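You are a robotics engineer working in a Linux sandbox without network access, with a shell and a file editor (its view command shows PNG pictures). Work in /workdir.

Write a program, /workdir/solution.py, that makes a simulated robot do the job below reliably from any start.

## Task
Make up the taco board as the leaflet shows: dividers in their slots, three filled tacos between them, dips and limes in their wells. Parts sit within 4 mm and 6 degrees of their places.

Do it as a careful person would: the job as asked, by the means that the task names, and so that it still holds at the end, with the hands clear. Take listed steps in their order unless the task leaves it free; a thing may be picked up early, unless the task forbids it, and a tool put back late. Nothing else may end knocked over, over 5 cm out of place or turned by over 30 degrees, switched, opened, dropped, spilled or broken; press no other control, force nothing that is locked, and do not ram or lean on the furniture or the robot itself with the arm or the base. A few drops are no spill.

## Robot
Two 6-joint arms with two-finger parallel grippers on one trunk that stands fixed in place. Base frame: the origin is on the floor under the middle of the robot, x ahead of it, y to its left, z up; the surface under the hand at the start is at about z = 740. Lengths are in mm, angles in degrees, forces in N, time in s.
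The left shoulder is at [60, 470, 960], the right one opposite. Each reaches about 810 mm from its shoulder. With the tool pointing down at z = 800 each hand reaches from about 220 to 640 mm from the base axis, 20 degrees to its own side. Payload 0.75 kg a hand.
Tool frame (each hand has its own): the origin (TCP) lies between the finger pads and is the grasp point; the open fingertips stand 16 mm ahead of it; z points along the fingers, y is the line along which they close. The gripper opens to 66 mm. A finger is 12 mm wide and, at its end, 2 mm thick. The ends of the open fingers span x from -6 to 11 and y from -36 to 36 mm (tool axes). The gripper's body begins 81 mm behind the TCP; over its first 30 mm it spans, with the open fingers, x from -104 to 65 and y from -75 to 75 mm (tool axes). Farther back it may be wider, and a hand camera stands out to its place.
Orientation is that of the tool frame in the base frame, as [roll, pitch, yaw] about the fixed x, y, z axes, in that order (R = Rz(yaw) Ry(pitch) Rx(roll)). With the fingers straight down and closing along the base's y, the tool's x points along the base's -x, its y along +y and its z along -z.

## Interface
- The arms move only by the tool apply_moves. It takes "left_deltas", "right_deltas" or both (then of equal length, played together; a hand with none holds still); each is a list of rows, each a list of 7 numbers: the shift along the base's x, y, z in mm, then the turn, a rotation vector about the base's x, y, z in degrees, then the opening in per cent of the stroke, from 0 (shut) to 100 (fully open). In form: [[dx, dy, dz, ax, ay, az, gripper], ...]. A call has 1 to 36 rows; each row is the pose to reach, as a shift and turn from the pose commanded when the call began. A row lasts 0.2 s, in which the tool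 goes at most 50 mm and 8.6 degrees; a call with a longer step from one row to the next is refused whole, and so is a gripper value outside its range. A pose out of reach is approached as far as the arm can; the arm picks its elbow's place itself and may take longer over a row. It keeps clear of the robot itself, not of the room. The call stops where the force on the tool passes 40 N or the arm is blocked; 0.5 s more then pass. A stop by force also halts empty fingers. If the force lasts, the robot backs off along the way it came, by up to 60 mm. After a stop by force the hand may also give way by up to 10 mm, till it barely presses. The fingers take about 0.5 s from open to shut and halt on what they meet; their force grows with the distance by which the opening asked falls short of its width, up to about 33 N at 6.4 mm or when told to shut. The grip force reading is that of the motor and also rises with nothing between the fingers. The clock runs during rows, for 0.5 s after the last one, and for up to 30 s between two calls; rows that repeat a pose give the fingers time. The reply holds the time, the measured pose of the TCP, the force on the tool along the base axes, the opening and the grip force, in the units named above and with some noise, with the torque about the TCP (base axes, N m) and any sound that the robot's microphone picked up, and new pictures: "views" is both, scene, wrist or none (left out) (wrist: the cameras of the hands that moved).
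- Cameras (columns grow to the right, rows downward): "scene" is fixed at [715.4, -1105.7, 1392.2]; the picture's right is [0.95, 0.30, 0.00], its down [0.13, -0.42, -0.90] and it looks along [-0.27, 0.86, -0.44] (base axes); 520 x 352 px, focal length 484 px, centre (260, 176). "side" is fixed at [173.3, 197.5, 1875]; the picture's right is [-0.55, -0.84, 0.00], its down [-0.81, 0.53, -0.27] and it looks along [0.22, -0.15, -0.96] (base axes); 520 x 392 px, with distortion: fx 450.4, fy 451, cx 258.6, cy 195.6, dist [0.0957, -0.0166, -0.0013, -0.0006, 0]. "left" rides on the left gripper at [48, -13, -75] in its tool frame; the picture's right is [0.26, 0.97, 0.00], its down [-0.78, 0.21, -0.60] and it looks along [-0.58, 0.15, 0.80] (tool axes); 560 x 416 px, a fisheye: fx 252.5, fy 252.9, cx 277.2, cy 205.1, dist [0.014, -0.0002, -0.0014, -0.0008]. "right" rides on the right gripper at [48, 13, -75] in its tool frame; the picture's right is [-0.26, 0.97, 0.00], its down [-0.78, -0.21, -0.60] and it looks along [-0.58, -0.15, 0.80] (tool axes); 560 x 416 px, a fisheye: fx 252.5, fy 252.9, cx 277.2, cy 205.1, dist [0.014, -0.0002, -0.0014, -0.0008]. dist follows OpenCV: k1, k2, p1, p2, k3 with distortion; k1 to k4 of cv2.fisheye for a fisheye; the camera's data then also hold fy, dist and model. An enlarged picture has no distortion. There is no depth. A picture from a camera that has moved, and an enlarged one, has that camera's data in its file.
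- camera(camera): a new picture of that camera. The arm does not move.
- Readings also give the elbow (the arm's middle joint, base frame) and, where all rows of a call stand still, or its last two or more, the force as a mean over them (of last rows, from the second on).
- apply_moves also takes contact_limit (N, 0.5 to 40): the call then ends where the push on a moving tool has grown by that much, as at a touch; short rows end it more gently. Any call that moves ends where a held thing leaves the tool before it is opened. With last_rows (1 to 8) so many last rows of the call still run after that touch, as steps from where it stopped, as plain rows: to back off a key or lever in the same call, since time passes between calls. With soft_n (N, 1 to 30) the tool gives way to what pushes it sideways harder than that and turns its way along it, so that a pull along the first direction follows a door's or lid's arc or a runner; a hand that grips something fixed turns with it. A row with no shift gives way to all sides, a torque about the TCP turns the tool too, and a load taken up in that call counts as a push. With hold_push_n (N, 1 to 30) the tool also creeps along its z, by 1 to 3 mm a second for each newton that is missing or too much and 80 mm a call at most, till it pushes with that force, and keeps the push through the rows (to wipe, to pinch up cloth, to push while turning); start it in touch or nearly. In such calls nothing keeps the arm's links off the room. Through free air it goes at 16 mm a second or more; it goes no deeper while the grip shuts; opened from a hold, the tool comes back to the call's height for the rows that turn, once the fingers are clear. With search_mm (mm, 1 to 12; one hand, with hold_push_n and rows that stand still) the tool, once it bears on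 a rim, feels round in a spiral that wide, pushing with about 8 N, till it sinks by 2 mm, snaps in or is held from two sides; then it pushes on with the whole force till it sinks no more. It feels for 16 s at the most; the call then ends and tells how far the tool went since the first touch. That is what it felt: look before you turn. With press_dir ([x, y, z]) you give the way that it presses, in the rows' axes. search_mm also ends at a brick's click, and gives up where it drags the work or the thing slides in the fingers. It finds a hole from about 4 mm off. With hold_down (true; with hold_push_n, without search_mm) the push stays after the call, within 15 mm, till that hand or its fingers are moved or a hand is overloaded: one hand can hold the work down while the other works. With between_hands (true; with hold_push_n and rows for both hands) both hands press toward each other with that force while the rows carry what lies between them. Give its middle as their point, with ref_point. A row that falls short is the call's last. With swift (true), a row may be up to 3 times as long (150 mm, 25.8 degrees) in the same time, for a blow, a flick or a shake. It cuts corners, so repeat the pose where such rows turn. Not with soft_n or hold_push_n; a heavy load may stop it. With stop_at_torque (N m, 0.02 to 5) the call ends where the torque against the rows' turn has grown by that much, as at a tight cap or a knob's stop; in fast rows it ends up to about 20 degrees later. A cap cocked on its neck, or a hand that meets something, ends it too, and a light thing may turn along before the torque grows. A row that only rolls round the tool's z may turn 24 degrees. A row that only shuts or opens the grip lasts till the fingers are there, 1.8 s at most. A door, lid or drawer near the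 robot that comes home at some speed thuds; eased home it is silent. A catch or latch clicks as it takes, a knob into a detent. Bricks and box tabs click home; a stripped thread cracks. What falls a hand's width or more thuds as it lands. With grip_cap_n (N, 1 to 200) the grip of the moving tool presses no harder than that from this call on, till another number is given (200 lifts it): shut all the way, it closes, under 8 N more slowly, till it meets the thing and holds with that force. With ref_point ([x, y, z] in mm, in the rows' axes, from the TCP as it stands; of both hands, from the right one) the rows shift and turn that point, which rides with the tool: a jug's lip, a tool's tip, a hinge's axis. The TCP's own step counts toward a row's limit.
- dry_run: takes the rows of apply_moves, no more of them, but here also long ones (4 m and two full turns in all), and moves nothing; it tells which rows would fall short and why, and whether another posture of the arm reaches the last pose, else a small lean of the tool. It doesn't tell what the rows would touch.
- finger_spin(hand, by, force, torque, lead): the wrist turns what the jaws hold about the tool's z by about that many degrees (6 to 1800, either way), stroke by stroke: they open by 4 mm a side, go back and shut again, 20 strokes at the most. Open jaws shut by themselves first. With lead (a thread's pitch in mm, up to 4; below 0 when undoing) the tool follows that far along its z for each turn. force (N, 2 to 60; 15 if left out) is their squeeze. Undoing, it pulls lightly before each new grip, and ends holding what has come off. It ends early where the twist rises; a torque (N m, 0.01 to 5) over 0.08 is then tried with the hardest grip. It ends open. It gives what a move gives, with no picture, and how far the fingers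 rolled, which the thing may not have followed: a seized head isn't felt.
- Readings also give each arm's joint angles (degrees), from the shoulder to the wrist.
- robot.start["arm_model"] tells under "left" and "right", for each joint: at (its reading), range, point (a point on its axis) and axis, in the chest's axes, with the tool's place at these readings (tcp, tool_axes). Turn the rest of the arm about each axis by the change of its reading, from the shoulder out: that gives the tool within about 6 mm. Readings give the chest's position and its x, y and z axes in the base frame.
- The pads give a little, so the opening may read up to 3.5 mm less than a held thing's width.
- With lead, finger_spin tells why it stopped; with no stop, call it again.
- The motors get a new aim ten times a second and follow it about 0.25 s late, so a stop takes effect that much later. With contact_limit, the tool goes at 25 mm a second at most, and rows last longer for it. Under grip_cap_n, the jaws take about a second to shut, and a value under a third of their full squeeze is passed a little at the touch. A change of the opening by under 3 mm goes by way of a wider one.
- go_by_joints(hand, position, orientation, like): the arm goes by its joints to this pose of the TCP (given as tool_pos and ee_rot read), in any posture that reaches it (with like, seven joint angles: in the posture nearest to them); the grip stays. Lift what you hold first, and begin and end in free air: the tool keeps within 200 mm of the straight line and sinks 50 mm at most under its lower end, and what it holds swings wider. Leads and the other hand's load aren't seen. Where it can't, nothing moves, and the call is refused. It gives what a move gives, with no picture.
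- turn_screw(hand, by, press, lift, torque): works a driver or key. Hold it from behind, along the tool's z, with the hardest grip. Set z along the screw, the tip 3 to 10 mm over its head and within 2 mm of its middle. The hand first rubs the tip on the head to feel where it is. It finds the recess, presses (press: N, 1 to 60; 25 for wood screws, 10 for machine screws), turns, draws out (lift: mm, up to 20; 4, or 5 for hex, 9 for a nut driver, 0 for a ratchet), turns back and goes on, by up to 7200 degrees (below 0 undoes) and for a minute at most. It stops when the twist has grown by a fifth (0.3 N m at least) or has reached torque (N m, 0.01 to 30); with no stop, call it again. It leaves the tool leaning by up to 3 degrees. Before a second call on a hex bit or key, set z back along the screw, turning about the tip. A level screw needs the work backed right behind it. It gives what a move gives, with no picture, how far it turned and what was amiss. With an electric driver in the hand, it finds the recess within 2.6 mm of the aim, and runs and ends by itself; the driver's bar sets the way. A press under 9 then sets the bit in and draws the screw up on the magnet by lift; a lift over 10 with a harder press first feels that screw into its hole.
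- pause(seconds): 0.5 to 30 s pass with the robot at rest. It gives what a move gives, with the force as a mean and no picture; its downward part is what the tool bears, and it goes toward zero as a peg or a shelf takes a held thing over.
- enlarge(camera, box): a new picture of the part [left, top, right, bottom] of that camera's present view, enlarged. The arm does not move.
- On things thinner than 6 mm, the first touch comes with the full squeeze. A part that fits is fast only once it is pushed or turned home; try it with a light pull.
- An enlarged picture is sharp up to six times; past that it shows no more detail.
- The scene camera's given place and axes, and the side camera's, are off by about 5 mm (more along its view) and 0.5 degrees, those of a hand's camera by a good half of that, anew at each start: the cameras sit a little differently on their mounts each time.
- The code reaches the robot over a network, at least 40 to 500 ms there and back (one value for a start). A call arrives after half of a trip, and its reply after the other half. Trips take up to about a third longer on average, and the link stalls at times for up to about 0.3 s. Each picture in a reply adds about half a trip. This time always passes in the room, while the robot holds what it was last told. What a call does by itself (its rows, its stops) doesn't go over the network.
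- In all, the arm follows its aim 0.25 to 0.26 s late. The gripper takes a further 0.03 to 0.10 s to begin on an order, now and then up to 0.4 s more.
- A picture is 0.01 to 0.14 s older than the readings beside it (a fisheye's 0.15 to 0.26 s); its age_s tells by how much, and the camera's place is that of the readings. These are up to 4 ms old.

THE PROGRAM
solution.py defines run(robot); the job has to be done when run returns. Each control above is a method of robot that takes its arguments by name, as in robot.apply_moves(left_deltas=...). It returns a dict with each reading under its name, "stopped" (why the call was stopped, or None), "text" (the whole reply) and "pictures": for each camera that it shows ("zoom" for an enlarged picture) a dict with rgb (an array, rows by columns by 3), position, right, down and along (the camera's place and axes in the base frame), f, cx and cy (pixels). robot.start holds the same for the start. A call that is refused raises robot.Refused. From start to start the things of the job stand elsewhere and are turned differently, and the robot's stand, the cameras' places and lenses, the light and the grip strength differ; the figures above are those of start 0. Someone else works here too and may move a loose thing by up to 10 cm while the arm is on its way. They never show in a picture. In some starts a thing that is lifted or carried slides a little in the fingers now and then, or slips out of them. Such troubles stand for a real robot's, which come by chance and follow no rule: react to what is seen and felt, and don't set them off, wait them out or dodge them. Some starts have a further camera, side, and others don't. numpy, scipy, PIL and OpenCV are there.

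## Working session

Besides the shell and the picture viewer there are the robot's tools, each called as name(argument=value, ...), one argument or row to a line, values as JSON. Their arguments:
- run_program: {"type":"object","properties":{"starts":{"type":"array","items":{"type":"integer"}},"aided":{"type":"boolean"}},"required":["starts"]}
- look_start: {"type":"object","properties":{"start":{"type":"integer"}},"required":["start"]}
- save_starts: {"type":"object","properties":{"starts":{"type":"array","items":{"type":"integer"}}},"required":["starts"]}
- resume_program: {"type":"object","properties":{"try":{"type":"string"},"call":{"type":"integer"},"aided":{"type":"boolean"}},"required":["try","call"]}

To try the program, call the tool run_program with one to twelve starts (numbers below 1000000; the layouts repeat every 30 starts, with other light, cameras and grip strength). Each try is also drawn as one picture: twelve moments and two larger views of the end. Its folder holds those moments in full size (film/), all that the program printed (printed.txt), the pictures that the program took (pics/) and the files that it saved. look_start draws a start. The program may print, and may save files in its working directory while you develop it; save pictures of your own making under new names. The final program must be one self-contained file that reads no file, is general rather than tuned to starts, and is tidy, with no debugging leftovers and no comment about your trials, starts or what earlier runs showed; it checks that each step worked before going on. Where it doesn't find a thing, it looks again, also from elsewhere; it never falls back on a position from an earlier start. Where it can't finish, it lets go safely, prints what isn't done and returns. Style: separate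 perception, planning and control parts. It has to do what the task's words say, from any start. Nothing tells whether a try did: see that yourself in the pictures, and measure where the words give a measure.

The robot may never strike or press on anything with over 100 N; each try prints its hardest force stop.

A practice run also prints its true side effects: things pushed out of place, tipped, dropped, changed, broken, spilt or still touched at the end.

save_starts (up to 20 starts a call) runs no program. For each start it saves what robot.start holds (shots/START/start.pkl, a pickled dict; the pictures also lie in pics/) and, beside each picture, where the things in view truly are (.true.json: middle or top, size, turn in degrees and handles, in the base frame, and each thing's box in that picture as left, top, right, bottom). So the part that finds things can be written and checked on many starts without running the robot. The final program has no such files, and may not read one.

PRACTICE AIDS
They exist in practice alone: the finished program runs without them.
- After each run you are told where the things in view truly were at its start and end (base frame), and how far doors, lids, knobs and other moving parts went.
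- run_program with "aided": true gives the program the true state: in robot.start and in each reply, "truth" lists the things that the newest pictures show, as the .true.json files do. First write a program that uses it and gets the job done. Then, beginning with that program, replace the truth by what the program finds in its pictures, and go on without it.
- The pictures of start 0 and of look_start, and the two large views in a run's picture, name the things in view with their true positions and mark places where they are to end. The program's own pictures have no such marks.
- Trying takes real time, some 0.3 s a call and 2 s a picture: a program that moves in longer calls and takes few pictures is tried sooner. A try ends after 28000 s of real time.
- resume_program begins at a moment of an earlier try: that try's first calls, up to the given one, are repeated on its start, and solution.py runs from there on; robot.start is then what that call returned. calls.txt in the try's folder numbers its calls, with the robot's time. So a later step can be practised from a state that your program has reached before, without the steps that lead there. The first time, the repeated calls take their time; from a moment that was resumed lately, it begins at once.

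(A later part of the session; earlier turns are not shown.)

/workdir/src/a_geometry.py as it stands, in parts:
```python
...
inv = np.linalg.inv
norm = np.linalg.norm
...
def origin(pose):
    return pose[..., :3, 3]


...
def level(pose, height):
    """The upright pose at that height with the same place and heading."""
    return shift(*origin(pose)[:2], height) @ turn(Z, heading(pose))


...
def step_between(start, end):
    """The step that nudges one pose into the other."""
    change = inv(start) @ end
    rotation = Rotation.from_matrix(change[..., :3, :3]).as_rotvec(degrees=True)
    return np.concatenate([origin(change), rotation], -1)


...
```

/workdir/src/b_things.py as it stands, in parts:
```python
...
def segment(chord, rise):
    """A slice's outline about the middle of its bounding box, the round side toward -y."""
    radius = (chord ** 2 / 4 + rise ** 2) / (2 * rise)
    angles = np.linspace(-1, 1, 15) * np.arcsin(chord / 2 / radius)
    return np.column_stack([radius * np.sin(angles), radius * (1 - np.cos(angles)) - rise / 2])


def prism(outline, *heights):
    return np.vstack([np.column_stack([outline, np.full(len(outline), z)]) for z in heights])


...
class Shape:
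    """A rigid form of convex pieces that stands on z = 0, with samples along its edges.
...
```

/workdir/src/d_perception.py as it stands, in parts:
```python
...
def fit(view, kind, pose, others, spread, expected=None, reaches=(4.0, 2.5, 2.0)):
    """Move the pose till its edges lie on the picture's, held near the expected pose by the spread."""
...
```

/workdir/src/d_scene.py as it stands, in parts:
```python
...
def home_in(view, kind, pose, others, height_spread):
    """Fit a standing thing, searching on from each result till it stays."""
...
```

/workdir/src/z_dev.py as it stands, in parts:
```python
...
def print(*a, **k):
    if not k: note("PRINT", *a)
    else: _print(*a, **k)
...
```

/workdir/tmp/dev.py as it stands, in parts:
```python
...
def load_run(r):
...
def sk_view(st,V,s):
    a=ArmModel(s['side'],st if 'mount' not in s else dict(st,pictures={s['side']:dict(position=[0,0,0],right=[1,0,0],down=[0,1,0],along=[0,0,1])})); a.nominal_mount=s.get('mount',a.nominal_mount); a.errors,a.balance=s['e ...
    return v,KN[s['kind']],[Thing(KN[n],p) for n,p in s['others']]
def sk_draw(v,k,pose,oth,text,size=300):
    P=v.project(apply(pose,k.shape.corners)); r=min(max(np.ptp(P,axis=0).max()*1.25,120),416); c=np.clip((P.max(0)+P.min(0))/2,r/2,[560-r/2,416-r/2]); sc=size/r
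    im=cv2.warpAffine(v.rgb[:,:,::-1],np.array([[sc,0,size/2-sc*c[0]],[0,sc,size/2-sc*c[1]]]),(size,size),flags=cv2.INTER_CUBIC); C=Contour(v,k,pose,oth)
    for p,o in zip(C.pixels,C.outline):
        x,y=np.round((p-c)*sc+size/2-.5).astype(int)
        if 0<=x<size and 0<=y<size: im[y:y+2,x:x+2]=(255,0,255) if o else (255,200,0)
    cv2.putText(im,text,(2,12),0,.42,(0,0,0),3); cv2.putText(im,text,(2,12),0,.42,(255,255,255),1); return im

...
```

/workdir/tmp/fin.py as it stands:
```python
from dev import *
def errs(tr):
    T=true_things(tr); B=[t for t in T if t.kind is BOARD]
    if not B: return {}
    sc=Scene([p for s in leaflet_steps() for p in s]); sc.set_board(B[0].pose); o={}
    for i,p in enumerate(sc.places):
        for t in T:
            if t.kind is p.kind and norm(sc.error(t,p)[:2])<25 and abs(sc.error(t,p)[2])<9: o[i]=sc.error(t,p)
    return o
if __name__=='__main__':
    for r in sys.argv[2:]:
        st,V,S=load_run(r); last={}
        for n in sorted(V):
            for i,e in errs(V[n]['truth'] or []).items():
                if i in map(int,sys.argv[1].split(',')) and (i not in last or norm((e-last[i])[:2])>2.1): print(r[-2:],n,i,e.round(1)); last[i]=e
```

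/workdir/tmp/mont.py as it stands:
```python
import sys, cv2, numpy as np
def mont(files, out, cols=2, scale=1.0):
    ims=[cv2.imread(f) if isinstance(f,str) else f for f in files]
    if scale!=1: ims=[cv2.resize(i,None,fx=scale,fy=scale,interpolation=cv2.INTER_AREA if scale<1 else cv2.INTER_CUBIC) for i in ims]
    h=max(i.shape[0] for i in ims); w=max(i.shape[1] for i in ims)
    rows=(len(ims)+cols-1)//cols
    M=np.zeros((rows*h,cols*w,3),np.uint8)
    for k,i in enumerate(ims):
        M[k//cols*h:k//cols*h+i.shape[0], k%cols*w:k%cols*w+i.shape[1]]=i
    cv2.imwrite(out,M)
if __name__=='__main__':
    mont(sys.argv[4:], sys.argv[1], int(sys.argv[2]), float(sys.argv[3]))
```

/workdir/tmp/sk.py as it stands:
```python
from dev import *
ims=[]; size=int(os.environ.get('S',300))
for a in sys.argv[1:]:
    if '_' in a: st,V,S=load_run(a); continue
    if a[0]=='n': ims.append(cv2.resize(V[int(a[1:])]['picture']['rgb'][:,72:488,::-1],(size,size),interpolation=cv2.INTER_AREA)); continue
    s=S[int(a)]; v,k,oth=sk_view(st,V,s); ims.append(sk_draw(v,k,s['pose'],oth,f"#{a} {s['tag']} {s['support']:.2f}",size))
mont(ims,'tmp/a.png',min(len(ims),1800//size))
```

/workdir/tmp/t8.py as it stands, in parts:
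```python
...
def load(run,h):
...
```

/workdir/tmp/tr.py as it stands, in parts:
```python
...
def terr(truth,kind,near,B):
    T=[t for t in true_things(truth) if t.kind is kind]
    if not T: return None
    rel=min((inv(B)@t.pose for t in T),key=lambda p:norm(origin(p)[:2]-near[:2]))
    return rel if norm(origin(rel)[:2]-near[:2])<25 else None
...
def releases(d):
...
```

```bash
cd /workdir && cat > tmp/s1.py <<'E'
from tr import *
ims=[]; D=[]
for d in sorted(glob.glob('runs/019*')+glob.glob('runs/016*')):
    for st,V,B,h,b0,s,b1 in releases(d):
        if 'slice' in s['kind']:
            v,K,oth=sk_view(st,V,s); est=inv(b1['pose'])@s['pose']; t=terr(v.truth,K,origin(est),B)
            if t is None: continue
            D.append((d[5:],s['k'],b1['pose']@t))
            if norm((origin(est)-origin(t))[:2])>1.8: ims.append(sk_draw(v,K,s['pose'],oth,f"{d[6:8]}{d[14:]} #{s['k']} {(origin(est)-origin(t)).round(1)}",400))
pickle.dump(D,open('tmp/sl.pkl','wb')); print(len(D),len(ims))
cv2.imwrite('tmp/a.png',np.vstack([np.hstack(ims[i:i+3]) for i in (0,3)]))
E
python3 tmp/s1.py; sed -n '1,215p' src/d_perception.py
```

```text
28 8
# =============================================================================
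# Perception
# =============================================================================

BOARD_COLOUR = np.array([143.0, 100.0, 73.0])

# Typical colours of each material, from shaded to glaring, under a light that gives the board its colour.
SWATCHES = {
    "beech": [(120, 92, 60), (149, 128, 96), (221, 180, 124), (244, 210, 154), (255, 240, 190)],
    "maize": [(100, 72, 15), (132, 88, 14), (142, 105, 31), (188, 150, 56), (225, 185, 65), (236, 216, 112)],
    "meat": [(68, 36, 25), (110, 54, 29), (136, 72, 46), (150, 90, 70), (185, 105, 68)],
    "cheese": [(140, 88, 20), (203, 140, 42), (243, 177, 70), (252, 195, 95), (255, 221, 116), (255, 248, 155),
               (255, 252, 190)],
    "red": [(146, 35, 20), (175, 58, 33), (220, 80, 45), (236, 105, 62), (252, 132, 96)],
    "green": [(45, 72, 15), (70, 130, 35), (107, 142, 51), (180, 208, 85), (212, 224, 122), (236, 245, 165),
              (246, 254, 195)],
    "white": [(164, 151, 136), (185, 180, 178), (230, 216, 199), (220, 228, 240), (254, 252, 244)],
    "walnut": [(60, 38, 25), (94, 65, 49), (142, 93, 62), (146, 104, 78), (130, 102, 90), (185, 130, 95)],
    "grey": [(73, 70, 68), (98, 97, 98), (131, 128, 127), (129, 131, 142), (170, 168, 174)],
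    "table": [(133, 102, 70), (151, 109, 66), (189, 147, 96), (194, 159, 116), (220, 172, 115)],
    "plastic": [(45, 75, 100), (70, 110, 145), (110, 150, 195), (185, 125, 135), (135, 85, 90)],
    "dark": [(45, 43, 43), (20, 20, 20)],
}
BACKGROUNDS = ("walnut", "grey", "table")
OPPONENT = np.array([[1 / 3, 1 / 3, 1 / 3], [1.0, -1.0, 0.0], [0.0, 1.0, -1.0]], np.float32)
COLOUR_SPREAD = np.array([0.25, 0.05, 0.09])


def opponent(rgb):
    """Brightness, redness and yellowness on a logarithmic scale."""
    return np.log(np.asarray(rgb, np.float32) + 15) @ OPPONENT.T


def material_tables():
    """For each material, how likely each cell of the colour cube is to show it."""
    cells = opponent(grid(*[np.arange(3, 256, 6)] * 3)) / COLOUR_SPREAD
    likeness = {name: np.max([(1 + ((cells - swatch) ** 2).sum(1) / 8) ** -5
                              for swatch in opponent(swatches) / COLOUR_SPREAD], 0)
                for name, swatches in SWATCHES.items()}
    rivalry = {name: value * (1.0 if name in BACKGROUNDS else 0.15) for name, value in likeness.items()}
    total = sum(rivalry.values()) + 1e-3
    return {name: (value / (value + total - rivalry[name])).astype(np.float32) for name, value in likeness.items()}


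MATERIALS = material_tables()

FINGER_WEDGE = np.array([[side * (7 + 0.25 * z), y, z] for z in (-0.7, 68.0)
                         for y in (0.085 * z, 2.5 + 0.42 * z) for side in (1, -1)])
FINGER_ROOT = np.array([[side * x, y, z] for x, z in ((20, 56), (26, 59), (27.5, 64), (25, 72), (20, 115))
                        for y in (6, 29) for side in (1, -1)])


def placed_planes(planes, pose):
    normals = planes[:, :3] @ pose[:3, :3].T
    return np.column_stack([normals, planes[:, 3] - normals @ origin(pose)])


def hits(planes, eye, points, before=1.0):
    """Whether the lines of sight enter a convex piece before that share of the way to the points."""
    slopes = (points - eye) @ planes[:, :3].T + 1e-9
    shares = -(planes[:, :3] @ eye + planes[:, 3]) / slopes
    entry = np.where(slopes < 0, shares, 0).max(1)
    return entry < np.minimum(np.where(slopes > 0, shares, np.inf).min(1), before)


def sample(image, pixels):
    flat = pixels.reshape(-1, pixels.shape[-2], 2).astype(np.float32)
    values = cv2.remap(image, flat, None, cv2.INTER_LINEAR, borderMode=cv2.BORDER_REPLICATE)
    return values.reshape(pixels.shape[:-1] + image.shape[2:])


@dataclass(eq=False)
class Thing:
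    """A thing where it stands, and the poses in which a hand has failed to move it."""

    kind: Kind
    pose: np.ndarray
    failures: list = field(default_factory=list)

    @property
    def middle(self):
        return apply(self.pose, np.array([[0, 0, self.kind.shape.size[Z] / 2]]))[0]


class View:
    """One picture of a hand's fisheye camera, and where it was taken from."""

    FIELD = 1.07

    def __init__(self, arm, joints, opening, picture):
        self.arm, self.joints, self.opening, self.rgb = arm, joints, opening, picture["rgb"]
        self.focal = np.array([picture["f"], picture.get("fy", picture["f"])])
        self.centre = np.array([picture["cx"], picture["cy"]])
        self.distortion = np.append(np.asarray(picture["dist"])[::-1], 1.0)
        self.tones = opponent(cv2.GaussianBlur(self.rgb.astype(np.float32), (0, 0), 0.6)) * np.float32([1, 2, 1.2])
        across, down = (cv2.Sobel(self.tones, -1, *order, scale=1 / 8) for order in ((1, 0), (0, 1)))
        doubled = np.dstack([(across ** 2 - down ** 2).sum(2), 2 * (across * down).sum(2)])
        self.grain = cv2.GaussianBlur(doubled / (norm(doubled, axis=2, keepdims=True) + 0.04 ** 2), (0, 0), 0.8)
        self.refresh()

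    def refresh(self):
        """Take over the arm's present calibration and white balance."""
        self.hand, self.camera = self.arm.hand(self.joints), self.arm.camera(self.joints)
        self.eye = origin(self.camera)
        balanced = np.where(self.rgb < 250, np.minimum(self.rgb * self.arm.balance, 255), self.rgb)
        self.cells = (balanced // 6).astype(np.int32) @ np.int32([43 * 43, 43, 1])
        rows, columns = np.indices(self.rgb.shape[:2])
        free = (norm((np.dstack([columns, rows]) - self.centre) / self.focal, axis=2) < self.FIELD).astype(np.uint8)
        for piece, side in itertools.product((FINGER_WEDGE, FINGER_ROOT), (1, -1)):
            corners = apply(self.hand, (piece + [0, self.opening / 2, 0]) * [1, side, 1])
            pixels = self.project((corners + corners[:, None]).reshape(-1, 3) / 2)
            cv2.fillConvexPoly(free, cv2.convexHull(pixels.round().astype(np.int32)), 0)
        self.free = cv2.erode(free, np.ones((7, 7)), borderValue=0).astype(np.float32)

    def project(self, points):
        local = (points - self.eye) @ self.camera[:3, :3]
        off_axis = np.maximum(np.hypot(local[..., 0], local[..., 1]), 1e-9)
        angle = np.minimum(np.arctan2(off_axis, local[..., 2]), 1.5)
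        stretch = angle * np.polyval(self.distortion, angle ** 2) / off_axis
        return local[..., :2] * stretch[..., None] * self.focal + self.centre

    def material(self, names):
        """How likely each pixel is to show one of the materials; on the wooden table, beech stands out only as brighter."""
        likely = sum(MATERIALS.get(name, 0) for name in names)[self.cells]
        if "bright wood" in names:
            excess = self.tones[..., 0] - cv2.blur(self.tones[..., 0], (41, 41))
            likely = np.maximum(likely, MATERIALS["table"][self.cells] * np.clip(6 * excess, 0, 1))
        return likely

    def shows(self, points, others=()):
        """Which points lie in the picture, hidden by neither the fingers nor the other things."""
        shown = sample(self.free, self.project(points)) > 0.9
        centre = points.mean(0)
        sight, extent = centre - self.eye, norm(points - centre, axis=1).max()
        for thing in others:
            nearest = self.eye + sight * np.clip((thing.middle - self.eye) @ sight / (sight @ sight), 0, 1)
            if norm(thing.middle - nearest) < extent + norm(thing.kind.shape.size) / 2:
                for planes in thing.kind.shape.planes:
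                    shown &= ~hits(placed_planes(planes, thing.pose) - [0, 0, 0, 0.5], self.eye, points, 0.985)
        return shown


class Contour:
    """The edges of a shape as a view would show them, and how they move with its pose."""

    def __init__(self, view, kind, pose, others):
        shape = kind.shape
        eye = apply(inv(pose), view.eye[None])[0]
        sights = unit(eye - shape.points)
        facing = np.einsum("nij,nj->ni", shape.normals, sights)
        boundary = (facing[:, 0] > 0) != (facing[:, 1] > 0)
        index = np.flatnonzero(boundary | (shape.sharp & (facing.min(1) > np.where(shape.rims, 0, 0.12))))
        for planes in shape.planes:
            index = index[~hits(planes + [0, 0, 0, 0.1], eye, shape.points[index], 1.0)]
        shown = view.shows(apply(pose, shape.points[index]), others)
        self.share = shown.mean()
        index = index[shown]
        self.count = len(index)
        points, self.rims = shape.points[index], shape.rims[index]
        outward = unit(np.cross(shape.directions[index], sights[index]))
        outward *= np.where((outward * shape.normals[index, 1]).sum(1) * self.rims
                            + (outward * shape.normals[index].sum(1)).sum(1) * ~self.rims < 0, -1, 1)[:, None]
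        self.outline = boundary[index] & ~self.rims
        for planes in shape.planes:
            self.outline &= ~hits(planes, eye, points + outward, np.inf)
        bisectors = shape.normals[index].sum(1)
        points = points + shape.edge_radius * (np.where(boundary[index, None], outward, unit(bisectors))
                                               - 2 * bisectors / (bisectors ** 2).sum(1, keepdims=True))
        self.pixels = view.project(apply(pose, points))
        by_shift = np.stack([view.project(apply(pose, points + axis * 0.1)) - self.pixels
                             for axis in np.eye(3)], -1) / 0.1
        self.motion = np.concatenate([by_shift, np.radians(np.cross(points[:, None], by_shift))], -1)
        along = np.einsum("nij,nj->ni", by_shift, shape.directions[index])
        self.weights = np.minimum(norm(along, axis=1) * 1.5, 1.0)
        self.along = unit(along)
        self.across = self.along[:, ::-1] * [1, -1]
        self.across *= np.sign(np.einsum("ni,nij,nj->n", self.across, by_shift, outward))[:, None]

    def likeness(self, view, material, steps):
        """How well the picture's edges and colours agree with the contour after each step."""
        pixels = self.pixels + (self.motion @ steps.T).transpose(2, 0, 1)
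        x, y = self.across.T
        score = (sample(view.grain, pixels) * np.column_stack([x * x - y * y, 2 * x * y])).sum(2)
        if self.outline.any():
            rim, across = pixels[:, self.outline], 2.0 * self.across[self.outline]
            score[:, self.outline] += sample(material, rim - across) - sample(material, rim + across)
        return score @ self.weights / self.weights.sum()

    def contrast(self, within, around):
        """How much more the picture shows of one material within the outline than of another around it."""
        if not self.outline.any():
            return 0.0
        rim, across = self.pixels[self.outline], self.across[self.outline]
        inside = rim + (rim.mean(0) - rim) * np.array([0.15, 0.35, 0.6])[:, None, None]
        return sample(within, inside).mean() - sample(around, rim + 4 * across).mean()

    def edges(self, view, material, reach):
        """Offsets and strengths of the picture's edges on a line across each sample."""
        offsets = np.arange(-reach - 2, reach + 2.1, 0.5)
        lines = self.pixels[:, None] + offsets[:, None] * self.across[:, None]
        tones = sum(sample(view.tones, lines + side * self.along[:, None]) for side in (-1.2, 0, 1.2)) / 3
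        slope = np.gradient(tones, 0.5, axis=1)
        strength = np.where(self.rims[:, None], -slope[..., 0], norm(slope, axis=2))
        before, at, after = strength[:, 3:-5], strength[:, 4:-4], strength[:, 5:-3]
        peaks = (at >= before) & (at > after) & (at > 0)
        places = offsets[4:-4] + 0.25 * (before - after) / np.minimum(before - 2 * at + after, -1e-6) * peaks
        own = sample(material, lines)
        fitting = np.where(self.outline[:, None], np.clip(0.6 + own[:, :-8] - own[:, 8:], 0.15, 1.0), 0.8)
        return places, peaks * fitting * at ** 2 / (at ** 2 + 0.028 ** 2)


@dataclass
class Match:
    """A pose found in a view: how firmly (information), on how much of the thing (share), and how well."""
```

View /workdir/tmp/a.png

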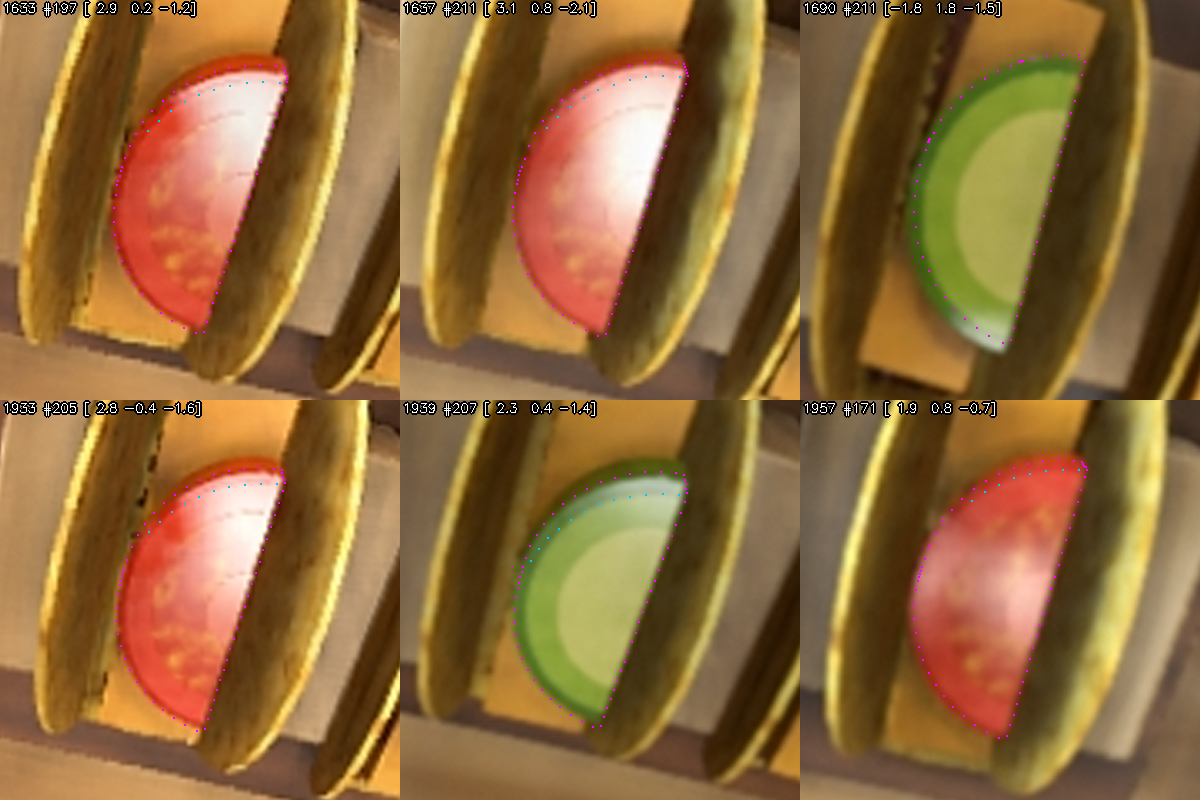

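```bash
cd /workdir && sed -n '215,275p' src/d_perception.py; sed -n '80,96p' src/d_scene.py
```

```text
    pose: np.ndarray
    information: np.ndarray = field(default_factory=lambda: np.zeros((6, 6)))
    share: float = 0.0
    support: float = 0.0
    colour: float = 0.0

    @property
    def quality(self):
        return self.support + 0.7 * self.colour


def search(view, kind, pose, others, span):
    """The best pose on a grid of steps within the span along each of the six axes."""
    contour = Contour(view, kind, pose, others)
    if contour.count < 8:
        return pose
    pace = np.sqrt((contour.motion ** 2).sum(1).mean(0))
    counts = np.minimum(np.ceil(np.asarray(span) * pace / 1.5), 9).astype(int)
    steps = grid(*[np.linspace(-limit, limit, 2 * count + 1) for limit, count in zip(span, counts)])
    scores = contour.likeness(view, view.material(kind.colours), steps)
    return nudged(pose, steps[np.argmax(scores - 0.03 * ((steps / np.maximum(span, 1e-9)) ** 2).sum(1))])


def fit(view, kind, pose, others, spread, expected=None, reaches=(4.0, 2.5, 2.0)):
    """Move the pose till its edges lie on the picture's, held near the expected pose by the spread."""
    material = view.material(kind.colours)
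    expected = pose if expected is None else expected
    stiffness = np.diag(1 / np.square(spread))
    for reach in reaches:
        contour = Contour(view, kind, pose, others)
        if contour.count < 8:
            return Match(pose)
        places, strengths = contour.edges(view, material, reach)
        motion = np.einsum("ni,nij->nj", contour.across, contour.motion)
        astray, step, rows = step_between(expected, pose), np.zeros(6), np.arange(contour.count)
        for width in reach * np.array([0.7, 0.5, 0.4]):
            nearness = strengths / (1 + ((places - (motion @ step)[:, None]) / width) ** 2) ** 2
            best = nearness.argmax(1)
            weighted = motion.T * nearness[rows, best] * contour.weights
            step = np.linalg.solve(weighted @ motion + stiffness, weighted @ places[rows, best] - stiffness @ astray)
        pose = nudged(pose, step)
    colour = contour.contrast(material, material)
    if kind is DIVIDER and origin(pose)[Z] < TABLE + TRAY_FLOOR / 2:
        colour = max(colour, 0.35 * contour.contrast(np.minimum(view.material(("beech", "table")), 1), 0 * material))
    return Match(pose, weighted @ motion, contour.share, np.average(nearness.max(1), weights=contour.weights), colour)


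def floor_heights(points, things):
    """The height of the table, tray or board beneath each point."""
    heights = np.full(len(points), TABLE)
    for thing in things:
        if thing.kind in FLOORS:
            over = (abs(apply(inv(thing.pose), points)[:, :2]) < thing.kind.shape.size[:2] / 2).all(1)
            heights[over] = TABLE + FLOORS[thing.kind]
    return heights


def grounded(pose, things):
    return level(pose, floor_heights(origin(pose)[None], things)[0])

        return view.shows(corners, others).mean() ** 3 * unit(sight)[Z] ** 2 * 300 / norm(sight)

    merits = {view: merit(view) for view in views}
    ranked = sorted(views, key=merits.get, reverse=True)[:most]
    return [view for view in ranked if merits[view] > max(0.02, 0.25 * merits[ranked[0]])]


def home_in(view, kind, pose, others, height_spread):
    """Fit a standing thing, searching on from each result till it stays."""
    reach, spin = max(8.0, kind.shape.radius / 4), 1.0 if kind.period else 1e-3
    for _ in range(5):
        start = search(view, kind, pose, others, [reach, 7, 0, 0, 0, 7 * bool(kind.period)])
        match = fit(view, kind, start, others, [8, 8, height_spread, 0.1, 0.1, 7 * spin], pose, (5.0, 3.5, 2.5, 2.0))
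        if abs(step_between(pose, match.pose)[[X, Y, 5]]).max() < 3.5:
            break
        pose = level(match.pose, origin(pose)[Z])
    return match
```

```bash
cd /workdir && export OMP_NUM_THREADS=1 && cat > tmp/s2.py <<'E'
from tr import *
D=pickle.load(open('tmp/sl.pkl','rb')); C=[]; cur=None
for r,k,t in D:
    if r!=cur: st,V,S=load_run(r); cur=r
    s=S[k]; v,K,oth=sk_view(st,V,s); C.append((dict(s),{s['n']:V[s['n']]},{q:st[q] for q in st if q.endswith(('pos','rot'))}|{'pictures':{a:{b:c for b,c in p.items() if b!='rgb'} for a,p in st['pictures'].items()}},t))
pickle.dump(C,open('tmp/sl2.pkl','wb'))
print([t['size'] for t in st['truth'] if t['name'] in('tomato slice','avocado slice','cheese stick','taco meat portion')][:6])
E
python3 tmp/s2.py; cat > tmp/s3.py <<'E'
from dev import *
C=[(sk_view(st,V,s),s,t) for s,V,st,t in pickle.load(open('tmp/sl2.pkl','rb'))]
for ch,ri,dz in [(58,25,0),(58,25,.7),(59,25,.7),(60,25,.7),(59,25.5,.7),(59,26,.7),(60,26,.7),(58,25,1.5),(58,26,.7),(57,25,.7)]:
    sh=Shape(prism(segment(ch,ri),0,12)); E=[]
    for (v,K,oth),s,t in C:
        K2=replace(K,shape=sh); z=origin(s['expected'])[2]+dz
        a=fit(v,K2,level(t,z),oth,[8,8,.5,.1,.1,7]); b=home_in(v,K2,level(s['expected'],z),oth,.5)
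        E.append([a.support,*step_between(t,a.pose)[:2],origin(a.pose)[2]-z,b.support,*step_between(t,b.pose)[:2]])
    E=np.array(E); print(ch,ri,dz,E.mean(0),E.std(0)[[1,2,5,6]],abs(E[:,5]).max().round(1))
E
python3 tmp/s3.py
```

```text
[[25.0, 99.0, 20.0], [24.0, 84.0, 12.0], [25.0, 58.0, 12.0], [25.0, 99.0, 20.0], [24.0, 84.0, 12.0], [25.0, 58.0, 12.0]]
58 25 0 [0.54 0.61 0.36 0.19 0.57 1.1  0.42] [0.79 0.46 1.13 0.46] 3.1
58 25 0.7 [0.57 0.51 0.28 0.17 0.59 0.8  0.34] [0.76 0.45 0.93 0.42] 2.5
59 25 0.7 [0.58 0.61 0.28 0.13 0.59 0.9  0.33] [0.77 0.45 0.78 0.46] 2.6
60 25 0.7 [0.57 0.55 0.31 0.08 0.57 0.63 0.32] [0.82 0.47 0.83 0.47] 2.1
59 25.5 0.7 [ 0.61  0.58  0.16 -0.01  0.61  0.83  0.2 ] [0.8  0.48 0.88 0.47] 3.1
59 26 0.7 [ 0.58  0.41  0.03 -0.08  0.58  0.62 -0.02] [0.82 0.4  0.98 0.51] 3.5
60 26 0.7 [ 0.57  0.31  0.07 -0.16  0.57  0.38  0.05] [0.69 0.38 0.78 0.46] 2.4
58 25 1.5 [0.6  0.32 0.2  0.11 0.6  0.49 0.25] [0.77 0.46 0.85 0.4 ] 2.0
58 26 0.7 [ 0.57  0.46  0.03 -0.04  0.57  0.8   0.01] [0.82 0.43 0.89 0.51] 2.9
57 25 0.7 [0.57 0.44 0.32 0.14 0.58 0.72 0.34] [0.89 0.48 1.18 0.45] 2.8
```

```bash
cd /workdir && export OMP_NUM_THREADS=1 && grep -h "\] move" runs/016_start33/log.txt | awk '{print $5,$6,$7}' | sort | uniq -c | sort -rn | head -5; cat > tmp/nud.py <<'E'
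from fin import *
import re
f=lambda e:'(%.1f,%.1f,%.0f°)'%(e[0],e[1],e[3])
for d in sorted(sum([glob.glob('runs/'+a) for a in sys.argv[1:]],[])):
    L=open(d+'/log.txt').read().splitlines(); idx=[i for i,l in enumerate(L) if '] move' in l and 'RESULT' in L[i-1] and any(' touch ' in x for x in L[i:i+9])]
    if not idx: continue
    st,V,S=load_run(d[5:])
    def at(n):
        o={}
        for k in sorted(V):
            if n-3<=k<=n and V[k]['truth']: o.update(errs(V[k]['truth']+[t for t in st['truth'] if t['name']=='taco board']))
        return o
    for i in idx:
        n0=int(L[i-1][1:].split()[0]); j=next(k for k in range(i+1,len(L)) if 'RESULT' in L[k] or 'PRINT' in L[k] or 'end;' in L[k]); n1=int(L[j][1:].split()[0])
        a,b=at(n0),at(n1); kind=L[i].split()[3]
        ch=[k for k in a if k in b and norm((a[k]-b[k])[:2])>1.2]
        g=lambda l:' '.join(l.split('[')[-1].strip(' ]').split())
        print(d[6:8]+d[-2:],n0,kind,'seen',g(L[i-1]),'>',g(L[j])[:22],'|',*[f"{'SSSMMMCCCTTT'[k-4]}{f(a[k])}>{f(b[k])}" for k in ch if k>3])
E
python3 tmp/nud.py '013*' '016*' '019*'
```

```text
     16 dip right final
      4 slice left final
      2 slice right relay
      1 slice left relay
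      1 right relay 3.03
1632 219 cheese seen -1.6 1.8 0.1 -0.3 > 1.1 -0.6 -0. -0.4 | C(-1.6,2.6,0°)>(1.4,-0.4,0°)
1632 284 avocado seen 3. 0.9 -0.3 -0.2 > 0. -0.4 -0.4 0.5 | C(1.4,-0.4,0°)>(-0.6,0.6,0°) T(1.4,0.6,0°)>(-0.6,0.6,0°)
1632 313 tomato seen 3.2 0.6 -0.5 0.6 > -1.2 0.6 -0.2 0.3 | C(1.6,0.6,0°)>(-2.4,2.5,0°)
1633 141 meat seen -2.5 -0.3 0.4 -0.2 > 0.3 -0.2 0.2 -0.5 | M(-2.3,-0.0,-1°)>(0.7,-0.3,-1°)
1633 162 meat seen -4.6 1.1 0.2 -1.1 > -1.9 -2.1 -0. -1. | S(-0.3,0.4,0°)>(4.4,-2.1,-1°) M(-5.3,0.9,-1°)>(0.3,-2.7,-2°)
1633 171 meat seen -1.9 -2.1 -0. -1. > -0.9 -0. -0.2 -1. | M(0.3,-2.7,-2°)>(1.6,-0.8,-2°)
1633 281 tomato seen 2.6 0.5 -0.2 -0.5 > 1. -0.5 0.3 -0.3 | C(2.4,-1.9,0°)>(1.6,-0.8,0°)
1634 169 meat seen -1.4 0.5 0.1 0.1 > 183 606s] PRINT Lookin |
1637 160 meat seen -2.1 2.7 0.2 0.4 > 0.8 -0.4 0.7 0. | M(-0.6,2.6,0°)>(1.4,0.6,1°)
1637 208 cheese seen -1.8 3. -0.2 -3.6 > -0.3 0.4 0.4 -3.6 | S(0.4,1.6,0°)>(1.4,0.6,0°) M(1.4,0.6,0°)>(2.4,-1.4,0°) C(-2.7,3.5,-4°)>(0.4,0.6,-4°)
1637 313 tomato seen 2.2 0.5 -0.9 -0.3 > 0.5 -0.3 -0.2 -0.2 |
1642 207 cheese seen -0.8 -3.1 -0.3 -0.8 > -1.8 -0.8 -0.1 -1.1 | C(-1.0,-3.0,-1°)>(-2.0,0.0,-1°)
1642 268 tomato seen -2.5 -2.8 -0.3 -1.5 > -0.1 -0.1 -0.5 -1.8 | M(-1.0,1.0,1°)>(0.0,2.0,1°) C(-1.0,0.0,0°)>(1.0,4.0,0°) T(-2.0,-3.0,-1°)>(-1.0,1.0,-1°)
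1649 135 meat seen -1.1 -0.3 0.2 -0.7 > -1.4 -0.4 0.2 -0.3 |
1657 184 cheese seen -0.2 -3.5 0.6 0.4 > -0.5 -0.5 0.4 0. | C(-0.5,-4.3,0°)>(-0.7,-1.3,0°)
1690 176 cheese seen -0.2 1.5 -0.2 -5.5 > 1.6 -0.4 -0.6 -5.8 | M(-0.4,0.4,1°)>(1.6,0.4,1°) C(0.6,1.4,-5°)>(2.6,0.4,-5°)
1690 184 cheese seen 1.6 -0.4 -0.6 -5.8 > 0.3 0.3 -0.3 -5.7 | C(2.6,0.4,-5°)>(0.6,1.4,-5°)
1690 191 cheese seen 0.3 0.3 -0.3 -5.7 > 0.6 0.1 -0.5 -5.7 |
1690 197 cheese seen 0.6 0.1 -0.5 -5.7 > 0.2 -0.1 -0.5 -5.7 | C(1.6,1.4,-5°)>(0.6,0.4,-5°)
1690 204 cheese seen 0.2 -0.1 -0.5 -5.7 > 0.7 -0.6 -0.4 -5.7 |
1690 210 cheese seen 0.7 -0.6 -0.4 -5.7 > 0.3 -0.1 -0.8 -5.7 |
1690 217 cheese seen 0.3 -0.1 -0.8 -5.7 > -0.6 0.1 -0.3 -5.5 |
1690 237 cheese seen -1.3 -2. 0.7 1.8 > -0.2 -0.7 0.8 1.4 | M(-0.6,-0.6,2°)>(1.4,0.4,1°) C(-1.6,-1.6,3°)>(0.4,0.4,2°)
1690 281 avocado seen -2.2 1.1 -0.5 0.3 > -0. -0.4 0.1 0.7 |
1690 289 tomato seen -0. -0.4 0.1 0.7 > -0.7 -0.7 -0.5 0.9 |
1691 107 meat seen -2.3 2.7 0.4 -0.2 > 0.8 -0.1 -0.1 -0.3 | M(-0.8,3.6,0°)>(2.2,0.6,0°)
1691 215 cheese seen -0.4 2.4 0.1 0.9 > 0.1 1. -0.1 1. | M(-0.4,-0.4,0°)>(0.6,-2.4,0°) C(-0.4,1.6,1°)>(0.6,-0.4,1°)
1933 245 tomato seen 2. 1.5 0. 0.2 > 0.7 -0.3 0. 0.5 |
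1933 296 tomato seen 3.5 -0.1 -0.3 -0.1 > 0. -0.5 0.2 -0.8 | C(-0.2,1.4,1°)>(-2.2,1.6,1°) T(0.7,0.3,-1°)>(-1.3,0.5,-1°)
1934 140 meat seen -4. 0.6 0.1 1.1 > 1.4 -0.5 0. 1.6 | M(-4.0,1.0,2°)>(1.0,0.0,2°)
1934 309 cheese seen -1.1 3.3 0.4 -1.6 > 0.5 0.7 0.2 -1.6 | S(-1.0,-2.0,0°)>(0.0,-3.0,1°) M(2.0,-2.0,2°)>(3.0,-3.0,2°) C(-2.0,2.0,-1°)>(0.0,-1.0,-1°)
1937 156 meat seen -2.3 0.9 -0.4 3.2 > -1.3 -0. 0.5 2.6 | S(-1.6,1.6,2°)>(1.4,0.6,2°) M(-3.6,1.5,3°)>(-0.6,0.6,3°)
1937 220 tomato seen 0.1 0.7 0.1 -0.2 > 227 805s] PRINT Lookin |
1937 268 tomato seen 1. 0.5 0.1 -0.1 > -0.4 0.7 0.2 -0. |
1939 203 meat seen -3.4 0.9 0.5 -0.4 > 1.4 -0.3 0.3 -0. | M(-3.8,-0.0,-1°)>(1.2,0.2,-1°)
1939 292 tomato seen 3.1 2.2 -0.6 0.3 > -0.6 1.4 -1.3 2.9 | M(1.5,-1.7,0°)>(0.5,-0.8,0°) C(1.4,1.3,-1°)>(-0.6,2.2,-1°)
1939 299 avocado seen -0.6 1.4 -1.3 2.9 > 3.6 2.3 -0.2 -0.4 |
1939 329 avocado seen 3.6 2.3 -0.2 -0.4 > 0.2 0.6 -0.1 0.4 | M(0.8,0.2,-1°)>(-0.2,1.2,-1°) C(1.8,0.2,-1°)>(-0.2,1.2,-1°) T(1.8,1.2,-1°)>(-0.2,1.2,-1°)
1939 357 tomato seen 5.1 1.7 -0.3 2.2 > -0.3 1.7 -0. 3.2 | S(0.2,0.1,-1°)>(-0.8,1.1,-1°) C(-0.8,0.1,-1°)>(-6.9,2.9,-1°) T(3.2,1.2,1°)>(-2.9,3.0,2°)
1942 240 cheese seen -0.9 5.5 0.4 -0.1 > 1.1 0.6 1.3 0.6 | S(2.0,1.0,1°)>(2.0,-1.0,1°) M(1.0,0.0,1°)>(3.0,-3.0,1°) C(0.0,6.0,0°)>(2.0,1.0,1°)
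1957 196 cheese seen 0.1 -1.2 0.3 0.9 > 0.7 0.5 0. -0.5 |
1957 270 avocado seen 2.6 1.7 -0.1 -0.5 > -0.5 0. 0.5 -0.2 | M(-0.7,-0.3,0°)>(-1.7,-1.3,0°) C(-0.7,-1.3,1°)>(-1.6,-2.3,1°) T(0.2,0.8,-1°)>(-0.7,-0.3,-1°)
1957 299 tomato seen 2. 0.9 -0.9 -0.1 > 0.4 -0.5 0.2 0.1 |
1990 282 tomato seen -0.7 -0.6 0.1 0.1 > 297 1011s] PRINT Looki |
```

```bash
cd /workdir && for d in runs/019_*; do awk -v r=${d: -2} '/\] move /{k=$4; fin=($0~/carry-final/); n=split($0,a,"["); lean=a[n-1]} /gripped/{g=$4} /above/{ab=$0; sub(/.*above/,"",ab)} /opened/{o=$0; sub(/.*opened/,"",o)} /RESULT/{if(fin && (k=="cheese")){x=$0; sub(/.*RESULT/,"",x); print r,lean,"g",g,ab,"op",o,x}; fin=0}' $d/log.txt; done | sed -e 's/  */ /g; s/\[ /[/g'; sed -n 228,243p runs/019_start42/calls.txt | cut -c1-260
```

```text
33 180. 0. 0.] g 23.2 [-0.8 0. 0.6] [-0. 0.3 0. ] drop 28.5 op 27.5 [0.4 0.4 0.1] cheese [-1. 1.1 -0.2 -3.3]
33 180. 0. 0.] g 23.4 [0.2 -0.3 0.4] [0. -0. 0.1] drop 23.25 op 27.3 [-0.5 0.1 -0.6] cheese [0.1 -0. 0.3 -0.1]
33 -0. 0. -30.] g 23.3 [0.7 -0.1 -0.2] [0. -0.1 0.1] drop 24.0 op 27.5 [-0.2 0.1 0.9] cheese [1.1 0.8 0.1 1.2]
34 -0. 0. -30.] g 23.2 [-0. 0.2 -0.8] [0.1 0. 0.1] drop 27.0 op 27.2 [-0.5 -0.8 -0.2] cheese [-0. 1.2 -0.1 3.5]
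34 180. 0. 0.] g 23.4 [0.1 -0. 1. ] [0. -0.1 0.1] drop 27.0 op 27.3 [-0.3 0.3 -1.5] cheese [-0.2 0.4 0.1 0. ]
34 180. 0. 0.] g 23.5 [-0.3 -0.3 1.1] [-0.2 -0.2 -0.1] drop 24.75 op 27.5 [-0.3 0.2 0.1] cheese [-1.1 3.3 0.4 -1.6]
37 180. 0. -16.] g 23.5 [-0.2 -0.6 0.1] [0.3 -0. -0.1] drop 22.5 op 27.5 [1.3 0.2 0.3] cheese [0. -1.6 0.2 -0.1]
37 -0. 0. -36.] g 23.5 [0.6 -0.1 -0.1] [-0. -0.1 0.3] drop 15.75 op 27.7 [-0.3 -0.3 -3.1] cheese [-1.5 -0.7 -0.1 1. ]
37 -0. 0. -16.] g 23.6 [0.4 0.6 -0.2] [0.2 -0. -0.1] drop 27.75 op 27.4 [0.1 0.3 0.5] cheese [0.1 0.7 0.1 -0.2]
39 180. 0. -8.] g 23.4 [0.2 0.3 1.1] [0.1 0. 0. ] drop 26.25 op 27.5 [-0.3 -0.6 0.2] cheese [0.2 1.3 -0.6 -0.7]
39 -0. 0. -16.] g 23.4 [0.6 -0.2 0.2] [0.1 -0. 0.1] drop 27.0 op 27.5 [0.4 -0.1 -0.9] cheese [1.1 0.5 -0.4 0.3]
39 180. 0. -41.] g 23.5 [-0.1 -0.3 1.6] [0.1 0.3 -0.3] drop 23.25 op 27.7 [-0.1 -0.2 -3.6] cheese [0.3 0.1 0.5 -0.4]
42 180. 0. 0.] g 23.1 [0.5 -0.4 0.8] [-0.1 -0.1 -0. ] drop 22.5 op 27.7 [-0.2 -0.5 0. ] cheese [0.8 -0.7 -0.4 2.1]
42 180. 0. -8.] g 23.3 [0.2 -0.7 1.7] [-0.4 0.1 -0.2] drop 25.5 op 27.5 [-0.5 1.9 -3.4] cheese [0.7 -0.4 0.2 0.2]
42 -0. 0. 40.] g 23.3 [0.8 -0.1 1.4] [-0.1 0.1 0.3] drop 31.5 op 27.5 [0.2 -0.1 0.5] cheese [-0.9 5.5 0.4 -0.1]
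57 180. 0. 8.] g 23.9 [0.1 -0.3 -1.6] [0.2 0.2 -0.3] drop 27.75 op 27.5 [-0.7 -0.7 -0.5] cheese [0. -1. -0.1 0.7]
57 -0. 0. 8.] g 23.4 [0.3 -0.5 0.4] [-0. -0.1 -0. ] drop 29.25 op 27.7 [0.2 0. -0.2] cheese [0.1 -1.2 0.3 0.9]
57 180. 0. 0.] g 23.4 [0.7 0.1 1. ] [0.1 0. -0.2] drop 28.5 op 27.5 [0. 0.1 -0.1] cheese [0.7 0.5 0. -0.5]
90 180. 0. 0.] g 23.6 [-0.4 -0.4 0.7] [-0.1 0.4 0.2] drop 22.5 op 27.5 [0.2 0.7 -1.1] cheese [-0.8 -0.4 0.2 -0.2]
90 180. 0. 0.] g 23.7 [-0.2 -0.1 -1.2] [-0. 0.3 0.2] drop 26.25 op 27.7 [-0.2 0.1 -0.4] cheese [-0.5 -0.4 -0. -0.1]
90 180. 0. -41.] g 23.7 [0.1 -0.2 -0.1] [0.2 0. 0.2] drop 24.75 op 27.6 [1.1 0. -0.2] cheese [-0.1 -0.8 0.9 -1.3]
228 806.3 s apply_moves
229 810.7 s apply_moves
230 816.9 s apply_moves
231 820.2 s apply_moves
232 823.4 s apply_moves
233 826.1 s apply_moves
234 828.3 s apply_moves
235 836.4 s apply_moves
236 839.1 s apply_moves
237 842.5 s apply_moves
238 844.4 s apply_moves
239 845.8 s apply_moves
240 850.4 s apply_moves
241 858.8 s apply_moves
242 861.6 s apply_moves
243 867.3 s apply_moves
```

```bash
cd /workdir && export OMP_NUM_THREADS=1 && awk -F'[][ ]' '$2>=220 && $2<=230' runs/019_start37/log.txt | sed -e 's/  */ /g; s/\[ /[/g' | cut -c1-140; awk -F'[][ ]' '$2>=189 && $2<=202' runs/019_start49/log.txt | grep -i "meat" | sed -e 's/  */ /g; s/\[ /[/g' | cut -c1-140; S=400 python3 tmp/sk.py 019_start49 100 n189; (python3 tmp/q1.py 0 2 4 5 7 12 16 18 > tmp/o1.txt &  python3 tmp/q1.py 19 21 23 24 26 28 29 49 > tmp/o2.txt; wait); cat tmp/o1.txt tmp/o2.txt | cut -d'|' -f1,4-
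```

```text
[220 770s] #154 board board [0. -0.3 0.3 -0. -0. 0.2] 0.73 0.3 0.28
[220 770s] #155 locate shell [0.3 -0.9 -0.9 -0. -0. -0.8] 0.68 0.49 0.94
[220 770s] #156 locate cheese [0.4 0.4 0.4 0. -0. -0.5] 0.64 0.35 1.0
[220 770s] RESULT cheese [0.1 0.7 0.1 -0.2]
[220 770s] move tomato slice right drag 0.69 8.0 [278.9 -157.9 744. ] [268.9 -175.2 744. ] [-105. 0. 0.] [0. 0. 12.]
[221 787s] #157 tray tray [1.1 0.8 -0. 0. 0. 0. ] 0.81 0.73 0.33
[221 787s] #158 locate tomato slice [2.8 -0.3 0.2 0. 0. -0.3] 0.36 0.5 1.0
[224 797s] touch [-0.2 -0.1 -0.3] way [-7.7 -18.9 0. ]
[225 798s] dragged [7.2 17.5 -0. ] -4.34
[226 800s] dragged [-1.4 -2. -0. ] -7.76
[226 800s] opened 8.2 [0. 0. 0.]
[227 805s] #159 locate tomato slice [-3.5 -3.1 -0. -0. -0. 5.1] 0.03 -0.01 1.0
[227 805s] PRINT Looking again: the tomato slice is not where it was expected.
[227 805s] found tomato slice [331.8 -183. 744. ] 153.11 1.09
[227 805s] move tomato slice right carry 1.71 39.0 [331.8 -183. 744. ] [318.6 52.9 764.2] [180. 0. -8.] [-0.4 0. 4.4]
[228 812s] #160 tray tray [-0.1 -0.4 -0.1 -0. -0. -0. ] 0.74 0.51 0.48
[228 812s] #161 locate tomato slice [-3. 0.1 0.1 -0. -0. 0.6] 0.42 0.85 1.0
[230 818s] #162 locate tomato slice [0.4 0.2 0.5 0. 0. -0.1] 0.46 0.9 1.0
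[189 785s] #101 locate meat [-0.4 -0.8 0. -0. -0. -1.2] 0.05 0.0 1.0
[189 785s] PRINT Looking again: the meat is not where it was expected.
[189 785s] found meat [726.4 -182.5 740. ] 114.06 1.22
[189 785s] PRINT Looking again: no meat is in sight and in reach.
[201 838s] found meat [717.6 -179.7 740. ] 114.39 1.17
[202 850s] PRINT Not in place: meat, cheese, cheese, cheese, tomato slice, avocado slice, tomato slice, lime, lime, salsa dip, cream dip.
0 [455.  98.] | r8t L0 r8t L0 R36(6) | L0 r8t L8 R46 | r16t L0 L8 l30d130t L16 | R50 R16 R16 R36 21
2 [530. 110.] | r16t L8 r24t L8 r39~t(14) L24 n7 | r8t L8 r8t L8 r8t L24 | L0 r0t L8 r-8t L24 | r8t L8 R24 R36 R8 25
4 [507. 212.] | r16t L0 L46(7) FAIL | L24 r8t L8 r8t L8 | L0 L36 | 7
5 [505.  59.] | r0t L8 r8t L8 r41d120t R36 n8 | r8t L8 r8t L8 R36 | r0t L8 L8 | 12
7 [405.  44.] | r8 L0 r41 L0 r8~ L8 | L16 r8 L8 R16 | r-8d20t r0 L0 r0 L0 R46(8) | R30 R0 R8 R8 37
12 [423.  97.] | r8t L0 r16t L0 l41~ L8 | L41(7) r8t L8 R-40 | L0 r8 L0 r0~t L0 | R46 R8 R30 R0 19
16 [485.  56.] | r8t L0 r0t L8 r41~ L24 n7 | L8 r0t L8 R36 | L41 L8 | 8
18 [468.  97.] | r8t L8 r16t L8 r24~t L8 | r8t L8 r8t L8 r0t L8 | L0 r0t L0 | 10
19 [437. 104.] | r0t L0 r24 L0 FAIL | r0t L8 r0t L8 R41 | L0 L30 r8 L0 | L50 R16 R30 R8 20
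21 [473.  92.] | r8t L0 r8t L8 r36~t L8 | L8 r0t L8 R46 | r8t L0 L30 | 8
23 [464.  95.] | r0t L8 r8t L8 R46(7) | L41 r0t L8 r46d150t R41 | L0 L0 | 16
24 [553. 147.] | r8t L8 r30~t L8 r46d190t r8t L16 | L8 r8t L8 r8t L16 | L0 r0t L8 | 11
26 [497. 151.] | r8t L0 r16t L8 r16t L8 | L46(6) r0t L8 r30~t(17) L8 | r8t L0 L0 r8t L8 | r8t L8 R30 R36 R16 22
28 [454. 100.] | r8t L0 r8t L0 r41d230t r16t L8 | r8t L8 r0t L8 r41~ L8 | r0t L0 r8t L0 | 15
29 [464. 159.] | r16t L0 r0t L0 r16t L0 | L24 r16t L8 r46 L8 | L0 r-8~t L0 r0t L0 | L46 R24 R30 L8 24
49 [437. 104.] | r0t L0 r24 L0 FAIL | r0t L8 r8t L8 r8t L8 | L0 L24 r8 L0 | L46 R16 R30 R8 21
```

```bash
cd /workdir && export OMP_NUM_THREADS=1 && cp tmp/a.png tmp/o0.png && S=400 python3 tmp/sk.py 019_start37 158 n227 && python3 -c "
import cv2,numpy as np
a,b=cv2.imread('tmp/o0.png'),cv2.imread('tmp/a.png'); print(a.shape,b.shape); cv2.imwrite('tmp/a.png',np.vstack([a[:,:800],b[:,:800]]))"
```

```text
(400, 800, 3) (400, 800, 3)
```

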